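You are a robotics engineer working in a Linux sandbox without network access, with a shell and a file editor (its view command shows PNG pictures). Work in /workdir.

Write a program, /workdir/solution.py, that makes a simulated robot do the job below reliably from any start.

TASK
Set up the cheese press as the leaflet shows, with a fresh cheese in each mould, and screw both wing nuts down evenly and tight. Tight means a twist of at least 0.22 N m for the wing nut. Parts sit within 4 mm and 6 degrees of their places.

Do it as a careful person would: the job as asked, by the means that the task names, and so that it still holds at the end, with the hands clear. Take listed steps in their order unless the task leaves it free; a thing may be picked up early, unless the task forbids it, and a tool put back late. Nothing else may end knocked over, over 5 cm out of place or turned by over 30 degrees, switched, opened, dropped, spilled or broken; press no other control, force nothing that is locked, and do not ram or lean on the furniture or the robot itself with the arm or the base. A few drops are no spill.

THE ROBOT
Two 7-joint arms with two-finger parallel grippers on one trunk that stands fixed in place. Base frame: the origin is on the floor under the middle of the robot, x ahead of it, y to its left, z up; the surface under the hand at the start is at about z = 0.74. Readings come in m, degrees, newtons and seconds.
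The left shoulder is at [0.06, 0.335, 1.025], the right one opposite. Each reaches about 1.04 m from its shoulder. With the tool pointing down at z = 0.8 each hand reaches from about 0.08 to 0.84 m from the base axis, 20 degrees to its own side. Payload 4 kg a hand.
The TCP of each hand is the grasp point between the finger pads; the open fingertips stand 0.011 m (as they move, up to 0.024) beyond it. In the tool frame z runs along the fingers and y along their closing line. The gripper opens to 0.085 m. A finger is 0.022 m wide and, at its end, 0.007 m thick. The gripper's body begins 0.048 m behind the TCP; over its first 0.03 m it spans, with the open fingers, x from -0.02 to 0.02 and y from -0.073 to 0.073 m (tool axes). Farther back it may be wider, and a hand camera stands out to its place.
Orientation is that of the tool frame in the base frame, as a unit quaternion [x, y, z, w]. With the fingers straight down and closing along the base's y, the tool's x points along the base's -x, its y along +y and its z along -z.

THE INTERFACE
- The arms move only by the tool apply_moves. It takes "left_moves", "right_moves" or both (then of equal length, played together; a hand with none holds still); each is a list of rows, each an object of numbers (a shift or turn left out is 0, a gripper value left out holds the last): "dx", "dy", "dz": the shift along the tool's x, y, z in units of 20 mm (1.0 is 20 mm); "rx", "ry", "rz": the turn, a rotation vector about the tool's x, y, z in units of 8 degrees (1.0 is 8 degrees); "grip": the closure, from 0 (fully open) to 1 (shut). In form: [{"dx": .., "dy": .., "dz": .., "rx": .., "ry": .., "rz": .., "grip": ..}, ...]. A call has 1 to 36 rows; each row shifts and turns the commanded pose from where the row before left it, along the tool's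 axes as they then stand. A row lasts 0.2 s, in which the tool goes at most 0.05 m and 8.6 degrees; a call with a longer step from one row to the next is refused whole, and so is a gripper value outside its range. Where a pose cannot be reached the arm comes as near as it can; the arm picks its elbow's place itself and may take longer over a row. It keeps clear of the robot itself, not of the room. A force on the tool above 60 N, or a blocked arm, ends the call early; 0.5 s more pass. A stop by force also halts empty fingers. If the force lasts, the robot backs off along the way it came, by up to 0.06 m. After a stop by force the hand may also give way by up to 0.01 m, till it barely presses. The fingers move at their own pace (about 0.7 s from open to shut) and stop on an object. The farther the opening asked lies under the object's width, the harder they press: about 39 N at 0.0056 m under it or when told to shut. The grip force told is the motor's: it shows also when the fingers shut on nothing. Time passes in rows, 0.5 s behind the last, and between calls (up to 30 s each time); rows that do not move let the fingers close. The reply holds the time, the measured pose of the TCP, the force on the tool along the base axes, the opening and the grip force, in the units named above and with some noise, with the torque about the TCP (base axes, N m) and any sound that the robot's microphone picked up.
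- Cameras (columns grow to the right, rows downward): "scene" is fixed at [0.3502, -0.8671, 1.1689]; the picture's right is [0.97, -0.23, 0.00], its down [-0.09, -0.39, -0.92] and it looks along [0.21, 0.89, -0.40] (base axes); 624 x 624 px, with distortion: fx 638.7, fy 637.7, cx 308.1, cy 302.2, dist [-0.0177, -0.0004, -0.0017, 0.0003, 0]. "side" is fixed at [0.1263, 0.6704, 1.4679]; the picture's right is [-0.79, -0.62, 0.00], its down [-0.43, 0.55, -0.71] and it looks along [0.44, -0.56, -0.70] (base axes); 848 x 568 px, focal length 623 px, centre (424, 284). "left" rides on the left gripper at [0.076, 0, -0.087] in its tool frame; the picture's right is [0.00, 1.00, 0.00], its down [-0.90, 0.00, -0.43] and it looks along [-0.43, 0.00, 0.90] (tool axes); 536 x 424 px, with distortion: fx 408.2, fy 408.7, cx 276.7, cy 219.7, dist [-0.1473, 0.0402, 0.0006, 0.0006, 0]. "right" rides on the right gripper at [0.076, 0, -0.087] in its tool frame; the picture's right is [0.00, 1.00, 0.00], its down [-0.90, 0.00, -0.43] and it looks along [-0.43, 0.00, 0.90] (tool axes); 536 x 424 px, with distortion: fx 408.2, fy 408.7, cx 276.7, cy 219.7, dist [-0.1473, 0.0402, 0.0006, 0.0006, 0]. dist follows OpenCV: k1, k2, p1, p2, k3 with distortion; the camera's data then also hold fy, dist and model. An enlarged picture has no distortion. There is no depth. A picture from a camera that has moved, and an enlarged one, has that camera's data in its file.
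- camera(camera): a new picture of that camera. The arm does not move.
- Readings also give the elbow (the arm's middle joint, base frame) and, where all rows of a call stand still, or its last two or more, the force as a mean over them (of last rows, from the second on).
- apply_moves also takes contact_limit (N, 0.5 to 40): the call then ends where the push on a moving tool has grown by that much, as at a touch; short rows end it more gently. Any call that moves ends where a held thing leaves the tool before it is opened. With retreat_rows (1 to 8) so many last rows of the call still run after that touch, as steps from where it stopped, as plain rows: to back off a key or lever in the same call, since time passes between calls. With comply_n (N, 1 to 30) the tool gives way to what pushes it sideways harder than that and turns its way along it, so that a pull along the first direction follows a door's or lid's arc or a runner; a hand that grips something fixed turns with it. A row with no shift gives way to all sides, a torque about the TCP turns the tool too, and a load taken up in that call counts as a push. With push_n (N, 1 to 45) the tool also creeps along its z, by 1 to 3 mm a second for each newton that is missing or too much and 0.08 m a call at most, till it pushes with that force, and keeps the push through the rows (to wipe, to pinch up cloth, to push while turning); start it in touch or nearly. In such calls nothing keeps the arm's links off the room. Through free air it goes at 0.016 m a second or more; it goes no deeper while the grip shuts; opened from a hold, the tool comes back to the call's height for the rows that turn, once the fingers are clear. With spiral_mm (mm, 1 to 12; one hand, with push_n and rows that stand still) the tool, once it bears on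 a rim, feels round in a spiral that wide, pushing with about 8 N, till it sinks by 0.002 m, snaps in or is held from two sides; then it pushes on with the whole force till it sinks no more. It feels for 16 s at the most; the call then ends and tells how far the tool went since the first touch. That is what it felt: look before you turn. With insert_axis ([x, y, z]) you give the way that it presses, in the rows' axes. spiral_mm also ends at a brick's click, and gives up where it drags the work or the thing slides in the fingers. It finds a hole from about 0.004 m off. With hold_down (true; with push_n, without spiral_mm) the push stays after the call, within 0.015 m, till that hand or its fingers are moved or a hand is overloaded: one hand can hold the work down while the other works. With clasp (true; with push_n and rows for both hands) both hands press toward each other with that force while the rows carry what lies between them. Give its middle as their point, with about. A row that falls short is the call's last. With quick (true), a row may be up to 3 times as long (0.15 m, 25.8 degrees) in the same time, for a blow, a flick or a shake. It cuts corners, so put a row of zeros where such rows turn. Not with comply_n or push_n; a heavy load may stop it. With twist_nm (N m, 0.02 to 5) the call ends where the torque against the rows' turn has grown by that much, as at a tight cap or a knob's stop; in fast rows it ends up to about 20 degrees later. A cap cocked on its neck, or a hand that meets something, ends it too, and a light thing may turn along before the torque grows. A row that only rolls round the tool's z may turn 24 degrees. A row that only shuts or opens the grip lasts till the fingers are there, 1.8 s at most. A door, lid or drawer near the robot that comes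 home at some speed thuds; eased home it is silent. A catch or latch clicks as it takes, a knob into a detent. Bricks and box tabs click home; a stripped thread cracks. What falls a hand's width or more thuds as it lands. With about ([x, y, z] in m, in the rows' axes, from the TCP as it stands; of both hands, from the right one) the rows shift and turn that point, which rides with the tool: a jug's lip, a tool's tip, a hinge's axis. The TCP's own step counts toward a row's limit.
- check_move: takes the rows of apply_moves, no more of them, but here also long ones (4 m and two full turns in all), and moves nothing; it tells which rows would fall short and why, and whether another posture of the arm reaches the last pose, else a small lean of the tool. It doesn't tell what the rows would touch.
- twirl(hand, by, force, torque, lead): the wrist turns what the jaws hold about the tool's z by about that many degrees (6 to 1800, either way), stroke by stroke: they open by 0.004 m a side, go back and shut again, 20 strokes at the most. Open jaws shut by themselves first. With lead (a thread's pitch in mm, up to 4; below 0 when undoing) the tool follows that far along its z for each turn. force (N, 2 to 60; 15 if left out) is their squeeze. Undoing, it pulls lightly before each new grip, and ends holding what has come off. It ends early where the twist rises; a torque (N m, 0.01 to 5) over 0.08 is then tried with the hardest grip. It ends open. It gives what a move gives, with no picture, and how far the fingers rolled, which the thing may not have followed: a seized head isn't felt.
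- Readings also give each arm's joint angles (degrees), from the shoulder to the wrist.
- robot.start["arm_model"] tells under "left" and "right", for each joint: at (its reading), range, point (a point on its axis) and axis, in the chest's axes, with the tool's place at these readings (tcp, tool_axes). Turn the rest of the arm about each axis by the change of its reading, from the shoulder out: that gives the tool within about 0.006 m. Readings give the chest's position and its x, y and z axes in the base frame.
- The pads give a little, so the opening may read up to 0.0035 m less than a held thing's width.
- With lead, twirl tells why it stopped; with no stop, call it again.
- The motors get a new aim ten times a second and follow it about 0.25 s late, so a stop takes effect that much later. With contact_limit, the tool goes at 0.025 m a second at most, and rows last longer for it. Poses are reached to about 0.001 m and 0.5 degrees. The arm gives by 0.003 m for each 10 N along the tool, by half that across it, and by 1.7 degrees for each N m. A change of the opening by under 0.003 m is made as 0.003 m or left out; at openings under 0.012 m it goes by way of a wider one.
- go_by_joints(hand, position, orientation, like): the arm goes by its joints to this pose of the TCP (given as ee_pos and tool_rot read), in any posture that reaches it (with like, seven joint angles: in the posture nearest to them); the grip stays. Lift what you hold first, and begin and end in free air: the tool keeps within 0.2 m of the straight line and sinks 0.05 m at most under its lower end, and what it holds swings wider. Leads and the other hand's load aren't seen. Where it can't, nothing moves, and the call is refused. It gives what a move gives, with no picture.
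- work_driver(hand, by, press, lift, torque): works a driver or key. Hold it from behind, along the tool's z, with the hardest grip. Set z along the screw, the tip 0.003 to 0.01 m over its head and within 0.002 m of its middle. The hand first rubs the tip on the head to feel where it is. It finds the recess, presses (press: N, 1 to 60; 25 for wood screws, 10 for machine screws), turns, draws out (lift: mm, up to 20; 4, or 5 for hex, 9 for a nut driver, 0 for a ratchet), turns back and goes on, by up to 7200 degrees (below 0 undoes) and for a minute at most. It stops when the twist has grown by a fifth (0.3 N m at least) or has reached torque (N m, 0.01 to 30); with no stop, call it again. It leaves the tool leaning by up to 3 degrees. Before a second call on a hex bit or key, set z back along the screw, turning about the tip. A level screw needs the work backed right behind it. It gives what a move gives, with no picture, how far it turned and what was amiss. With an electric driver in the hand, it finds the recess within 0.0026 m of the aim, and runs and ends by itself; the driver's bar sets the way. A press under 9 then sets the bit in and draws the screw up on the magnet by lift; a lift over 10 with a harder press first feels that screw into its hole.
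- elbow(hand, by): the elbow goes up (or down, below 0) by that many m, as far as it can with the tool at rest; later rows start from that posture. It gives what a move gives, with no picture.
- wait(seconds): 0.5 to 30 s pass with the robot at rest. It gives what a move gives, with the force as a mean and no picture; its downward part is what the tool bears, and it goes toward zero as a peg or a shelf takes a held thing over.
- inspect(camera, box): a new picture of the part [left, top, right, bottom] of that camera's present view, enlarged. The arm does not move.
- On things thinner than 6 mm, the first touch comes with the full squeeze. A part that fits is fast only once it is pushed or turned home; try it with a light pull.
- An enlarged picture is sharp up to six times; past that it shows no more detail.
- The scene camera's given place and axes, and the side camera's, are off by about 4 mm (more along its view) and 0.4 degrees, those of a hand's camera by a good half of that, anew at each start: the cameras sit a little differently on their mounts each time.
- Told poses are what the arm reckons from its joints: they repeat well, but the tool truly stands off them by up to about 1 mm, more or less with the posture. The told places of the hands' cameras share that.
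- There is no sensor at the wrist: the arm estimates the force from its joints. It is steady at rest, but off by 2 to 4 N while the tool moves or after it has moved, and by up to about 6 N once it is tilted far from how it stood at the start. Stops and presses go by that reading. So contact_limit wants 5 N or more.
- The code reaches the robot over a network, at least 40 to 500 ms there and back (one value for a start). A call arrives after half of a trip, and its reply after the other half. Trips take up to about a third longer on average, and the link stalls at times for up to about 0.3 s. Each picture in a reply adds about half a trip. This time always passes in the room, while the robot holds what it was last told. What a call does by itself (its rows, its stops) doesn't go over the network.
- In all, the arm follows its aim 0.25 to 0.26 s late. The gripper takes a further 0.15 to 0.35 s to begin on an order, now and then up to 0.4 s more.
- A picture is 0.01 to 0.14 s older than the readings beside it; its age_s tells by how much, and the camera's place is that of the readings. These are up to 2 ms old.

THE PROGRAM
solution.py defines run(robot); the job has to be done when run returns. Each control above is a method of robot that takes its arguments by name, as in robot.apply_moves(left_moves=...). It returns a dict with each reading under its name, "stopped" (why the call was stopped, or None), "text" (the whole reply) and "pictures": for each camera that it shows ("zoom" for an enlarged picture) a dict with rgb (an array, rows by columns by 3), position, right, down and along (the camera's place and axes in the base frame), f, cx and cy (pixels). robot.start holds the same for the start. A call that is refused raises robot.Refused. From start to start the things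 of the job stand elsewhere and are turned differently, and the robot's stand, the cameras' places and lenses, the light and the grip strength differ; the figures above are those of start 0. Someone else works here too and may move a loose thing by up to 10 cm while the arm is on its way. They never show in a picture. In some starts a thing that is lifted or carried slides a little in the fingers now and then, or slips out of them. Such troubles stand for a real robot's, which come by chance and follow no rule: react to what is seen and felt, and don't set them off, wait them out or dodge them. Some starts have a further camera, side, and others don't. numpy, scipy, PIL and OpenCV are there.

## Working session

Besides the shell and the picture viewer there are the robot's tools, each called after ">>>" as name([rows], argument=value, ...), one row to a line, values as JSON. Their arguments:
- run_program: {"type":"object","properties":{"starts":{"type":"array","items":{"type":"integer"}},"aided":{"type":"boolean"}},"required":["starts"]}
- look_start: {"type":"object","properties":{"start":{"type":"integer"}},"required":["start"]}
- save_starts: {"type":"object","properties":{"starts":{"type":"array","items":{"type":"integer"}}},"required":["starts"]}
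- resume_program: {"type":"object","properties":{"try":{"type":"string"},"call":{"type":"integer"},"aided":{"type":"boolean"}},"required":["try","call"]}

Start 0 reads:
clock: 0.0
left_ee_pos: [0.4283, 0.1663, 1.0715]
left_tool_rot: [-0.001, 1.0, 0.0, -0.001]
left_ft_force: [0.0, 0.0, 0.0]
left_ft_torque: [0.0, 0.0, 0.0]
left_grip_width: 0.0853
left_finger_force: 0.1
left_joint angles: [-3.5, 16.3, -36.7, 86.0, 9.7, 81.0, 146.3]
left_elbow: [0.174, 0.3438, 1.4301]
right_ee_pos: [0.4709, -0.2709, 1.0272]
right_tool_rot: [0.0, 1.0, 0.0, 0.0]
right_ft_force: [0.0, 0.0, 0.0]
right_ft_torque: [0.0, 0.0, 0.0]
right_grip_width: 0.0853
right_finger_force: 0.0
right_joint angles: [-38.4, 38.0, -81.6, 89.8, 37.7, 84.9, 135.2]
right_elbow: [0.252, -0.496, 1.36]
chest position: [0.0, 0.0, 1.0247]
chest axes: [[1.0, 0.0004, 0.0], [-0.0004, 1.0, 0.0], [0.0, 0.0, 1.0]]
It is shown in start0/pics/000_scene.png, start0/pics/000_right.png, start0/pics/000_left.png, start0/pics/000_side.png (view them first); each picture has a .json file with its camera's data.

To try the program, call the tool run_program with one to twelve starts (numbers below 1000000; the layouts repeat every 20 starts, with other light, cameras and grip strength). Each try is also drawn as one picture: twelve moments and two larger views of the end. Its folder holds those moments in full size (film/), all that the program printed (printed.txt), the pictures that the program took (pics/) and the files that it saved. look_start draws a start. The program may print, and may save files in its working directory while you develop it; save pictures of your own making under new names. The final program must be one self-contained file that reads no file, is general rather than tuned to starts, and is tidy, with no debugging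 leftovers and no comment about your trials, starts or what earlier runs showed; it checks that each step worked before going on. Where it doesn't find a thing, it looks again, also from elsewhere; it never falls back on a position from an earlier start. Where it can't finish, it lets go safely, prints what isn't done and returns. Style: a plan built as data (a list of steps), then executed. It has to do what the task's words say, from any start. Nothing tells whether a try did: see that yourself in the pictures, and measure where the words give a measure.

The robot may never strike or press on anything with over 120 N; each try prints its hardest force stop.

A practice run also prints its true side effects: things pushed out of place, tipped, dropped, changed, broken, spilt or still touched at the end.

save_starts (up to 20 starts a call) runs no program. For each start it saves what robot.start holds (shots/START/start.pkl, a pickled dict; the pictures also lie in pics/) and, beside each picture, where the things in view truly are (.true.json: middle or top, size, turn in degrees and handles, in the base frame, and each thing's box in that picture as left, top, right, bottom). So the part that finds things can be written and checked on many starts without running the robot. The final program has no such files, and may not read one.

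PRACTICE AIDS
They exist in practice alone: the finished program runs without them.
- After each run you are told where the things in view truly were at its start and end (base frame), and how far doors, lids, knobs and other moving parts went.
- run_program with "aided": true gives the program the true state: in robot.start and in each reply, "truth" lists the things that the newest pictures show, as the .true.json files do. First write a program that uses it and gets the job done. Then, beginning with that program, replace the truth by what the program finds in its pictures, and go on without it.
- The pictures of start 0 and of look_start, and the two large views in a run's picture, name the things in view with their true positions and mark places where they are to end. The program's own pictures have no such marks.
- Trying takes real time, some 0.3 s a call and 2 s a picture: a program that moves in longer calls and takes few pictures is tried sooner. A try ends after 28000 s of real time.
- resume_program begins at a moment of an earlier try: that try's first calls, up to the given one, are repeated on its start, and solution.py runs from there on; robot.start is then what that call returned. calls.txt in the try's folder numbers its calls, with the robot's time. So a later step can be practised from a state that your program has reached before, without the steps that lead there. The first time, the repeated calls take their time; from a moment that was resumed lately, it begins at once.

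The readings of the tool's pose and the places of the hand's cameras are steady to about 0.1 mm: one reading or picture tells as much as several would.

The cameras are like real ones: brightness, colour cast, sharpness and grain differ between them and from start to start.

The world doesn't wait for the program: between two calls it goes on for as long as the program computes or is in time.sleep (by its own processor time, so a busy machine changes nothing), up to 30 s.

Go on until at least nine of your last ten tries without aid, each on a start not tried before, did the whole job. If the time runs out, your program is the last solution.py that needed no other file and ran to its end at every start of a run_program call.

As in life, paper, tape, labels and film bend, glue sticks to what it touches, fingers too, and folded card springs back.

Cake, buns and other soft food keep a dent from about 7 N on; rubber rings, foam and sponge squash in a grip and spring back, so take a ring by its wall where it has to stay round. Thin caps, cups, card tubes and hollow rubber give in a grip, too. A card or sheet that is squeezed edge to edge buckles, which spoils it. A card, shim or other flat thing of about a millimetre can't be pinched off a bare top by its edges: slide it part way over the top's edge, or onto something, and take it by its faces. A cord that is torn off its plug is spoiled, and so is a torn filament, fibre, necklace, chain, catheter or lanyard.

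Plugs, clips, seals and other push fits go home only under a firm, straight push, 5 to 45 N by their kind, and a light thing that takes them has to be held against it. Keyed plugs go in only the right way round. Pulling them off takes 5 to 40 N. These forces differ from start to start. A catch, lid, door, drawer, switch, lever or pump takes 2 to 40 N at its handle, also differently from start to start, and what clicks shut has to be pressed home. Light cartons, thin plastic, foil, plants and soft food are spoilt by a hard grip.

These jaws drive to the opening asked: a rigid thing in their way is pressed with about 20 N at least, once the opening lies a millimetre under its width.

```bash
cd /workdir; ls -laR . | head -50; for f in start0/pics/*.json; do echo $f; cat $f; echo; done; nproc; python3 -V
```

```text
.:
total 16
drwxr-xr-x  4 agent agent 4096 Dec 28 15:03 .
drwxr-xr-x 22 root  root  4096 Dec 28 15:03 ..
drwxr-xr-x  2 agent agent 4096 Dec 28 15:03 pics
drwxr-xr-x  3 agent agent 4096 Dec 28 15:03 start0

./pics:
total 8
drwxr-xr-x 2 agent agent 4096 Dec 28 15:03 .
drwxr-xr-x 4 agent agent 4096 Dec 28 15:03 ..

./start0:
total 12
drwxr-xr-x 3 agent agent 4096 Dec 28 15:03 .
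drwxr-xr-x 4 agent agent 4096 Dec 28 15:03 ..
drwxr-xr-x 2 agent agent 4096 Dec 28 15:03 pics

./start0/pics:
total 2100
drwxr-xr-x 2 agent agent   4096 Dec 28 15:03 .
drwxr-xr-x 3 agent agent   4096 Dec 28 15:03 ..
-rw-r--r-- 1 agent agent    274 Jan  1  1970 000_left.json
-rw-r--r-- 1 agent agent 362686 Jan  1  1970 000_left.png
-rw-r--r-- 1 agent agent    272 Jan  1  1970 000_right.json
-rw-r--r-- 1 agent agent 270653 Jan  1  1970 000_right.png
-rw-r--r-- 1 agent agent    278 Jan  1  1970 000_scene.json
-rw-r--r-- 1 agent agent 589040 Jan  1  1970 000_scene.png
-rw-r--r-- 1 agent agent    198 Jan  1  1970 000_side.json
-rw-r--r-- 1 agent agent 895688 Jan  1  1970 000_side.png
start0/pics/000_left.json
{"position": [0.3527, 0.1664, 1.1599], "right": [-0.0014, 1.0, -0.0002], "down": [0.9036, 0.0013, 0.4284], "along": [0.4285, 0.0005, -0.9036], "f": 408.2, "cx": 276.7, "cy": 219.7, "fy": 408.7, "dist": [-0.1473, 0.0402, 0.0006, 0.0006, 0], "model": "radial", "age_s": 0.101}
start0/pics/000_right.json
{"position": [0.3954, -0.2717, 1.1135], "right": [-0.0, 1.0, 0.0014], "down": [0.9025, -0.0006, 0.4308], "along": [0.4308, 0.0013, -0.9025], "f": 408.2, "cx": 276.7, "cy": 219.7, "fy": 408.7, "dist": [-0.1473, 0.0402, 0.0006, 0.0006, 0], "model": "radial", "age_s": 0.103}
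start0/pics/000_scene.json
{"position": [0.3502, -0.8671, 1.1689], "right": [0.9723, -0.2336, 0.0], "down": [-0.0935, -0.3891, -0.9164], "along": [0.214, 0.8911, -0.4002], "f": 638.7, "cx": 308.1, "cy": 302.2, "fy": 637.7, "dist": [-0.0177, -0.0004, -0.0017, 0.0003, 0], "model": "radial", "age_s": 0.127}
start0/pics/000_side.json
{"position": [0.1263, 0.6704, 1.4679], "right": [-0.7876, -0.6162, 0.0], "down": [-0.4309, 0.5507, -0.7149], "along": [0.4405, -0.563, -0.6993], "f": 622.7, "cx": 424.0, "cy": 284.0, "age_s": 0.111}
2
Python 3.13.15
```

View /workdir/start0/pics/000_scene.png

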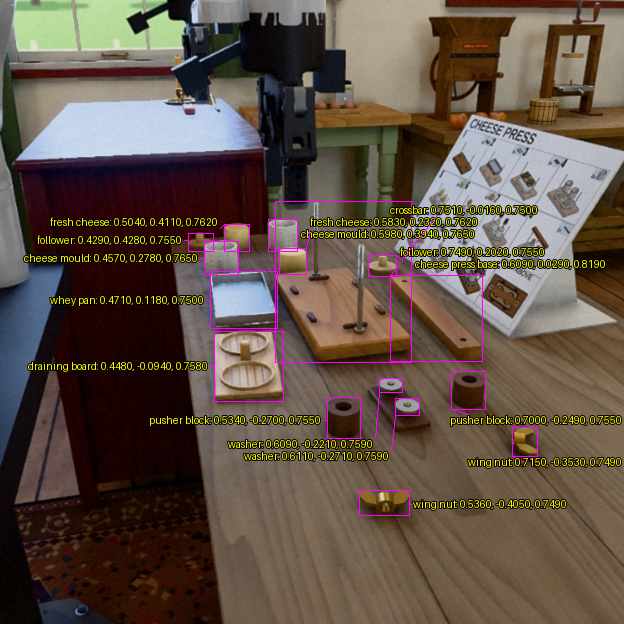

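View /workdir/start0/pics/000_right.png

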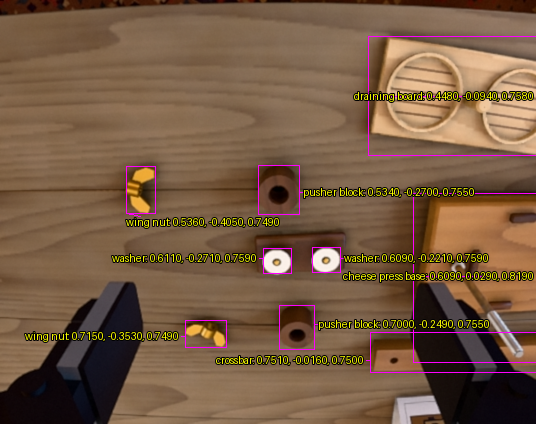

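View /workdir/start0/pics/000_left.png

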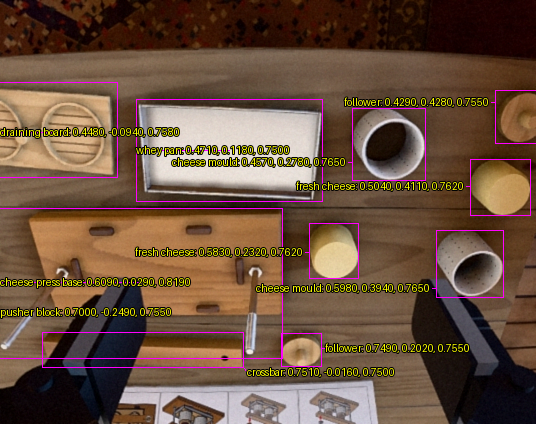

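View /workdir/start0/pics/000_side.png

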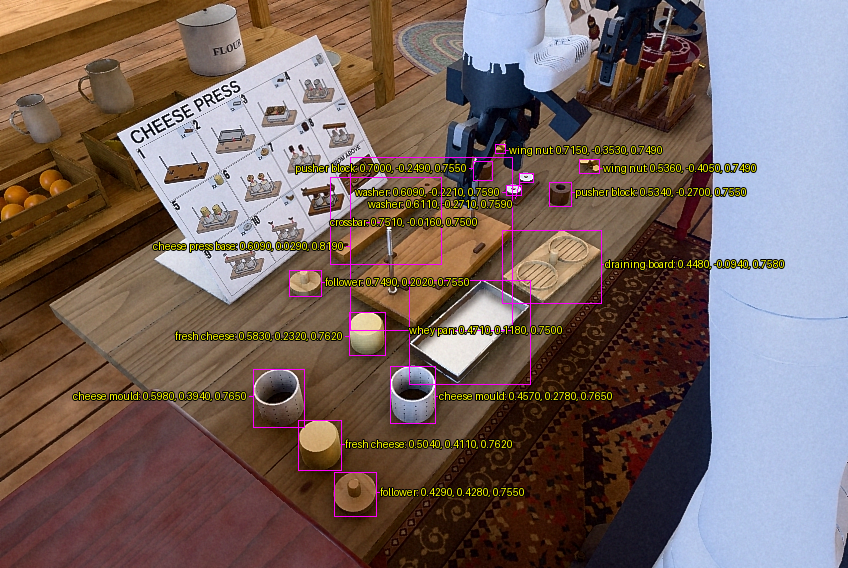

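>>> save_starts(starts=[0,1,2,3,4,5,6,7,8,9,10,11,12,13,14,15,16,17,18,19])

```text
shots/0: start.pkl, pics/000_scene.true.json, pics/000_right.true.json, pics/000_left.true.json, pics/000_side.true.json
shots/1: start.pkl, pics/000_scene.true.json, pics/000_right.true.json, pics/000_left.true.json, pics/000_side.true.json
shots/2: start.pkl, pics/000_scene.true.json, pics/000_right.true.json, pics/000_left.true.json, pics/000_side.true.json
shots/3: start.pkl, pics/000_scene.true.json, pics/000_right.true.json, pics/000_left.true.json, pics/000_side.true.json
shots/4: start.pkl, pics/000_scene.true.json, pics/000_right.true.json, pics/000_left.true.json, pics/000_side.true.json
shots/5: start.pkl, pics/000_scene.true.json, pics/000_right.true.json, pics/000_left.true.json, pics/000_side.true.json
shots/6: start.pkl, pics/000_scene.true.json, pics/000_right.true.json, pics/000_left.true.json, pics/000_side.true.json
shots/7: start.pkl, pics/000_scene.true.json, pics/000_right.true.json, pics/000_left.true.json, pics/000_side.true.json
shots/8: start.pkl, pics/000_scene.true.json, pics/000_right.true.json, pics/000_left.true.json, pics/000_side.true.json
shots/9: start.pkl, pics/000_scene.true.json, pics/000_right.true.json, pics/000_left.true.json, pics/000_side.true.json
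shots/10: start.pkl, pics/000_scene.true.json, pics/000_right.true.json, pics/000_left.true.json, pics/000_side.true.json
shots/11: start.pkl, pics/000_scene.true.json, pics/000_right.true.json, pics/000_left.true.json, pics/000_side.true.json
shots/12: start.pkl, pics/000_scene.true.json, pics/000_right.true.json, pics/000_left.true.json, pics/000_side.true.json
shots/13: start.pkl, pics/000_scene.true.json, pics/000_right.true.json, pics/000_left.true.json, pics/000_side.true.json
shots/14: start.pkl, pics/000_scene.true.json, pics/000_right.true.json, pics/000_left.true.json, pics/000_side.true.json
shots/15: start.pkl, pics/000_scene.true.json, pics/000_right.true.json, pics/000_left.true.json, pics/000_side.true.json
shots/16: start.pkl, pics/000_scene.true.json, pics/000_right.true.json, pics/000_left.true.json, pics/000_side.true.json
shots/17: start.pkl, pics/000_scene.true.json, pics/000_right.true.json, pics/000_left.true.json, pics/000_side.true.json
shots/18: start.pkl, pics/000_scene.true.json, pics/000_right.true.json, pics/000_left.true.json, pics/000_side.true.json
shots/19: start.pkl, pics/000_scene.true.json, pics/000_right.true.json, pics/000_left.true.json, pics/000_side.true.json
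```

```bash
cd /workdir; ls -R shots | head -40; pip list 2>/dev/null; free -g
```

```text
shots:
0
1
10
11
12
13
14
15
16
17
18
19
2
3
4
5
6
7
8
9

shots/0:
pics
start.pkl

shots/0/pics:
000_left.json
000_left.png
000_left.true.json
000_right.json
000_right.png
000_right.true.json
000_scene.json
000_scene.png
000_scene.true.json
000_side.json
000_side.png
000_side.true.json

               total        used        free      shared  buff/cache   available
Mem:               3           0           3           0           0           3
Swap:              0           0           0
```

```bash
cd /workdir; cat shots/0/pics/000_scene.true.json; echo; python3 -c "
import pickle,numpy,scipy,cv2,PIL
print(numpy.__version__,scipy.__version__,cv2.__version__,PIL.__version__)
s=pickle.load(open('shots/0/start.pkl','rb'))
for k,v in s.items():
    if k=='pictures':
        for c,p in v.items(): print(c,{a:(b.shape if a=='rgb' else b) for a,b in p.items()})
    else: print(k,v)
"; python3 -c "help('modules')" 2>/dev/null | tail -90; which gcc g++ cc
```

```text
{"time_s": 0.0, "things": [{"name": "cheese press base", "centre": [0.609, 0.029, 0.819], "size": [0.29, 0.136, 0.158], "yaw": -89.0, "tilt": 0, "foot_top_z": [0.74, 0.898], "box": [275, 201, 411, 362]}, {"name": "whey pan", "centre": [0.471, 0.118, 0.75], "size": [0.182, 0.094, 0.02], "yaw": -93.0, "tilt": 0, "foot_top_z": [0.74, 0.76], "box": [210, 271, 277, 328]}, {"name": "draining board", "centre": [0.448, -0.094, 0.758], "size": [0.173, 0.085, 0.036], "yaw": -96.0, "tilt": 0, "foot_top_z": [0.74, 0.776], "box": [214, 331, 283, 401]}, {"name": "cheese mould", "centre": [0.457, 0.278, 0.765], "size": [0.06, 0.06, 0.05], "yaw": -74.0, "tilt": 0, "foot_top_z": [0.74, 0.79], "box": [204, 241, 238, 275]}, {"name": "fresh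 cheese", "centre": [0.504, 0.411, 0.762], "size": [0.051, 0.051, 0.044], "yaw": -9.0, "tilt": 0, "foot_top_z": [0.74, 0.784], "box": [224, 224, 249, 251]}, {"name": "follower", "centre": [0.749, 0.202, 0.755], "size": [0.052, 0.052, 0.031], "yaw": -89.0, "tilt": 0, "foot_top_z": [0.74, 0.771], "box": [368, 255, 396, 276]}, {"name": "pusher block", "centre": [0.7, -0.249, 0.755], "size": [0.038, 0.038, 0.03], "yaw": 70.0, "tilt": 0, "foot_top_z": [0.74, 0.77], "box": [451, 371, 485, 409]}, {"name": "washer", "centre": [0.609, -0.221, 0.759], "size": [0.028, 0.028, 0.004], "yaw": -87.0, "tilt": 0, "foot_top_z": [0.757, 0.761], "box": [379, 378, 402, 392]}, {"name": "cheese mould", "centre": [0.598, 0.394, 0.765], "size": [0.06, 0.06, 0.05], "yaw": -21.0, "tilt": 0, "foot_top_z": [0.74, 0.79], "box": [268, 219, 297, 251]}, {"name": "fresh cheese", "centre": [0.583, 0.232, 0.762], "size": [0.051, 0.051, 0.044], "yaw": -120.0, "tilt": 0, "foot_top_z": [0.74, 0.784], "box": [279, 248, 306, 274]}, {"name": "follower", "centre": [0.429, 0.428, 0.755], "size": [0.052, 0.052, 0.031], "yaw": 78.0, "tilt": 0, "foot_top_z": [0.74, 0.771], "box": [188, 233, 213, 251]}, {"name": "pusher block", "centre": [0.534, -0.27, 0.755], "size": [0.038, 0.038, 0.03], "yaw": -80.0, "tilt": 0, "foot_top_z": [0.74, 0.77], "box": [327, 397, 360, 438]}, {"name": "washer", "centre": [0.611, -0.271, 0.759], "size": [0.028, 0.028, 0.004], "yaw": -87.0, "tilt": 0, "foot_top_z": [0.757, 0.761], "box": [395, 398, 419, 415]}, {"name": "crossbar", "centre": [0.751, -0.016, 0.75], "size": [0.276, 0.034, 0.02], "yaw": 90.0, "tilt": 0, "foot_top_z": [0.74, 0.76], "box": [390, 275, 482, 361]}, {"name": "wing nut", "centre": [0.715, -0.353, 0.749], "size": [0.048, 0.018, 0.023], "yaw": 65.0, "tilt": 90, "foot_top_z":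 [0.74, 0.758], "box": [512, 427, 537, 456]}, {"name": "wing nut", "centre": [0.536, -0.405, 0.749], "size": [0.048, 0.018, 0.023], "yaw": 165.0, "tilt": 90, "foot_top_z": [0.74, 0.758], "box": [359, 490, 409, 515]}]}
2.3.5 1.16.1 4.12.0 12.3.0
stopped None
text clock: 0.0
left_ee_pos: [0.4283, 0.1663, 1.0715]
left_tool_rot: [-0.001, 1.0, 0.0, -0.001]
left_ft_force: [0.0, 0.0, 0.0]
left_ft_torque: [0.0, 0.0, 0.0]
left_grip_width: 0.0853
left_finger_force: 0.1
left_joint angles: [-3.5, 16.3, -36.7, 86.0, 9.7, 81.0, 146.3]
left_elbow: [0.174, 0.3438, 1.4301]
right_ee_pos: [0.4709, -0.2709, 1.0272]
right_tool_rot: [0.0, 1.0, 0.0, 0.0]
right_ft_force: [0.0, 0.0, 0.0]
right_ft_torque: [0.0, 0.0, 0.0]
right_grip_width: 0.0853
right_finger_force: 0.0
right_joint angles: [-38.4, 38.0, -81.6, 89.8, 37.7, 84.9, 135.2]
right_elbow: [0.252, -0.496, 1.36]
chest position: [0.0, 0.0, 1.0247]
chest axes: [[1.0, 0.0004, 0.0], [-0.0004, 1.0, 0.0], [0.0, 0.0, 1.0]]
clock 0.0
left_ee_pos [0.4283, 0.1663, 1.0715]
left_tool_rot [-0.001, 1.0, 0.0, -0.001]
left_ft_force [0.0, 0.0, 0.0]
left_ft_torque [0.0, 0.0, 0.0]
left_grip_width 0.0853
left_finger_force 0.1
left_joint angles [-3.5, 16.3, -36.7, 86.0, 9.7, 81.0, 146.3]
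left_elbow [0.174, 0.3438, 1.4301]
right_ee_pos [0.4709, -0.2709, 1.0272]
right_tool_rot [0.0, 1.0, 0.0, 0.0]
right_ft_force [0.0, 0.0, 0.0]
right_ft_torque [0.0, 0.0, 0.0]
right_grip_width 0.0853
right_finger_force 0.0
right_joint angles [-38.4, 38.0, -81.6, 89.8, 37.7, 84.9, 135.2]
right_elbow [0.252, -0.496, 1.36]
chest position [0.0, 0.0, 1.0247]
chest axes [[1.0, 0.0004, 0.0], [-0.0004, 1.0, 0.0], [0.0, 0.0, 1.0]]
scene {'position': array([ 0.3502, -0.8671,  1.1689]), 'right': array([ 0.9723, -0.2336,  0.    ]), 'down': array([-0.0935, -0.3891, -0.9164]), 'along': array([ 0.214 ,  0.8911, -0.4002]), 'f': 638.7, 'cx': 308.1, 'cy': 302.2, 'fy': 637.7, 'dist': array([-0.0177, -0.0004, -0.0017,  0.0003,  0.    ]), 'model': 'radial', 'age_s': 0.127, 'rgb': (624, 624, 3)}
right {'position': array([ 0.3954, -0.2717,  1.1135]), 'right': array([-0.    ,  1.    ,  0.0014]), 'down': array([ 9.025e-01, -6.000e-04,  4.308e-01]), 'along': array([ 0.4308,  0.0013, -0.9025]), 'f': 408.2, 'cx': 276.7, 'cy': 219.7, 'fy': 408.7, 'dist': array([-0.1473,  0.0402,  0.0006,  0.0006,  0.    ]), 'model': 'radial', 'age_s': 0.103, 'rgb': (424, 536, 3)}
left {'position': array([0.3527, 0.1664, 1.1599]), 'right': array([-1.4e-03,  1.0e+00, -2.0e-04]), 'down': array([0.9036, 0.0013, 0.4284]), 'along': array([ 4.285e-01,  5.000e-04, -9.036e-01]), 'f': 408.2, 'cx': 276.7, 'cy': 219.7, 'fy': 408.7, 'dist': array([-0.1473,  0.0402,  0.0006,  0.0006,  0.    ]), 'model': 'radial', 'age_s': 0.101, 'rgb': (424, 536, 3)}
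side {'position': array([0.1263, 0.6704, 1.4679]), 'right': array([-0.7876, -0.6162,  0.    ]), 'down': array([-0.4309,  0.5507, -0.7149]), 'along': array([ 0.4405, -0.563 , -0.6993]), 'f': 622.7, 'cx': 424.0, 'cy': 284.0, 'age_s': 0.111, 'rgb': (568, 848, 3)}
arm_model {'left': {'at': [-3.52, 16.32, -36.67, 86.02, 9.69, 80.97, 146.34], 'range': [[-175.0, 175.0], [-126.0, 126.0], [-175.0, 175.0], [2.0, 145.0], [-175.0, 175.0], [-117.0, 117.0], [-175.0, 175.0]], 'point': [[0.06, 0.33, -0.1284], [0.0597, 0.3354, 0.0], [0.1183, 0.3454, 0.2019], [0.174, 0.3437, 0.4049], [0.3421, 0.2245, 0.373], [0.4291, 0.1665, 0.3562], [0.4287, 0.1662, 0.1888]], 'axis': [[0.0, 0.0, -1.0], [-0.0614, 0.9981, 0.0], [0.2805, 0.0173, 0.9597], [0.5228, 0.8358, -0.1678], [0.8225, -0.5463, -0.1582], [0.553, 0.8332, -0.0017], [-0.002, -0.0007, -1.0]], 'slides': [False, False, False, False, False, False, False], 'tcp': [0.4284, 0.1661, 0.0467], 'tool_axes': [[-1.0, -0.0015, 0.002], [-0.0015, 1.0, -0.0007], [-0.002, -0.0007, -1.0]]}, 'right': {'at': [-38.38, 37.96, -81.55, 89.81, 37.65, 84.91, 135.19], 'range': [[-175.0, 175.0], [-126.0, 126.0], [-175.0, 175.0], [2.0, 145.0], [-175.0, 175.0], [-117.0, 117.0], [-175.0, 175.0]], 'point': [[0.06, -0.33, -0.1284], [0.0567, -0.3342, 0.0], [0.1541, -0.4196, 0.1659], [0.2523, -0.4961, 0.3356], [0.3962, -0.3459, 0.3212], [0.4709, -0.2714, 0.3119], [0.4709, -0.2712, 0.1445]], 'axis': [[0.0, 0.0, 1.0], [0.6209, 0.7839, 0.0], [-0.4822, 0.3819, -0.7884], [-0.5201, 0.5994, 0.6084], [-0.7065, -0.7022, 0.0878], [-0.7049, 0.7093, -0.0001], [-0.0007, -0.0006, 1.0]], 'slides': [False, False, False, False, False, False, False], 'tcp': [0.471, -0.2711, 0.0024], 'tool_axes': [[-1.0, -0.0002, -0.0007], [-0.0002, 1.0, 0.0006], [0.0007, 0.0006, -1.0]]}}

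Please wait a moment while I gather a list of all available modules...

OpenGL              _stat               fcntl               readline
PIL                 _statistics         filecmp             reprlib
__future__          _string             fileinput           resource
__hello__           _strptime           fnmatch             rlcompleter
__phello__          _struct             fractions           robot_link
_abc                _suggestions        fsspec              runpy
_aix_support        _symtable           ftplib              sched
_android_support    _sysconfig          functools           scipy
_apple_support      _sysconfigdata__linux_x86_64-linux-gnu gc                  secrets
_ast                _testbuffer         genericpath         select
_asyncio            _testcapi           getopt              selectors
_bisect             _testclinic         getpass             shelve
_blake2             _testclinic_limited gettext             shlex
_bz2                _testexternalinspection glfw                shutil
_codecs             _testimportmultiple glob                signal
_codecs_cn          _testinternalcapi   graphlib            site
_codecs_hk          _testlimitedcapi    grp                 smtplib
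_codecs_iso2022     _testmultiphase     gzip                socket
_codecs_jp          _testsinglephase    hashlib             socketserver
_codecs_kr          _thread             heapq               sqlite3
_codecs_tw          _threading_local    hmac                sre_compile
_collections        _tokenize           html                sre_constants
_collections_abc    _tracemalloc        http                sre_parse
_colorize           _typing             idlelib             ssl
_compat_pickle      _uuid               imaplib             stat
_compression        _warnings           importlib           statistics
_contextvars        _weakref            importlib_resources string
_csv                _weakrefset         inspect             stringprep
_ctypes             _xxtestfuzz         io                  struct
_ctypes_test        _zoneinfo           ipaddress           subprocess
_curses             abc                 itertools           symtable
_curses_panel       absl                json                sys
_datetime           antigravity         keyword             sysconfig
_dbm                argparse            linecache           syslog
_decimal            array               locale              tabnanny
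_elementtree        ast                 logging             tarfile
_functools          asyncio             lzma                tempfile
_gdbm               atexit              mailbox             termios
_hashlib            base64              marshal             test
_heapq              bdb                 math                textwrap
_imp                binascii            mimetypes           this
_interpchannels     bisect              mmap                threading
_interpqueues       builtins            modulefinder        time
_interpreters       bz2                 mujoco              timeit
_io                 cProfile            multiprocessing     tkinter
_ios_support        calendar            netrc               token
_json               cmath               ntpath              tokenize
_locale             cmd                 nturl2path          tomllib
_lsprof             code                numbers             trace
_lzma               codecs              numpy               traceback
_markupbase         codeop              opcode              tracemalloc
_md5                collections         operator            tty
_multibytecodec     colorsys            optparse            turtle
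_multiprocessing    compileall          os                  turtledemo
_opcode             concurrent          pathlib             types
_opcode_metadata    configparser        pdb                 typing
_operator           contextlib          pickle              typing_extensions
_osx_support        contextvars         pickletools         unicodedata
_pickle             copy                pkgutil             unittest
_posixshmem         copyreg             platform            urllib
_posixsubprocess    csv                 plistlib            uuid
_py_abc             ctypes              poplib              venv
_pydatetime         curses              posix               warnings
_pydecimal          cv2                 posixpath           wave
_pyio               dataclasses         pprint              weakref
_pylong             datetime            profile             webbrowser
_pyrepl             dbm                 pstats              wsgiref
_queue              decimal             pty                 xml
_random             difflib             pwd                 xmlrpc
_sha1               dis                 py_compile          xxlimited
_sha2               doctest             pyclbr              xxlimited_35
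_sha3               email               pydoc               xxsubtype
_signal             encodings           pydoc_data          zipapp
_sitebuiltins       ensurepip           pyexpat             zipfile
_socket             enum                queue               zipimport
_sqlite3            errno               quopri              zipp
_sre                etils               random              zlib
_ssl                faulthandler        re                  zoneinfo

Enter any module name to get more help.  Or, type "modules spam" to search
for modules whose name or summary contain the string "spam".
which: no gcc in (/usr/local/sbin:/usr/local/bin:/usr/sbin:/usr/bin:/sbin:/bin)
which: no g++ in (/usr/local/sbin:/usr/local/bin:/usr/sbin:/usr/bin:/sbin:/bin)
which: no cc in (/usr/local/sbin:/usr/local/bin:/usr/sbin:/usr/bin:/sbin:/bin)
```

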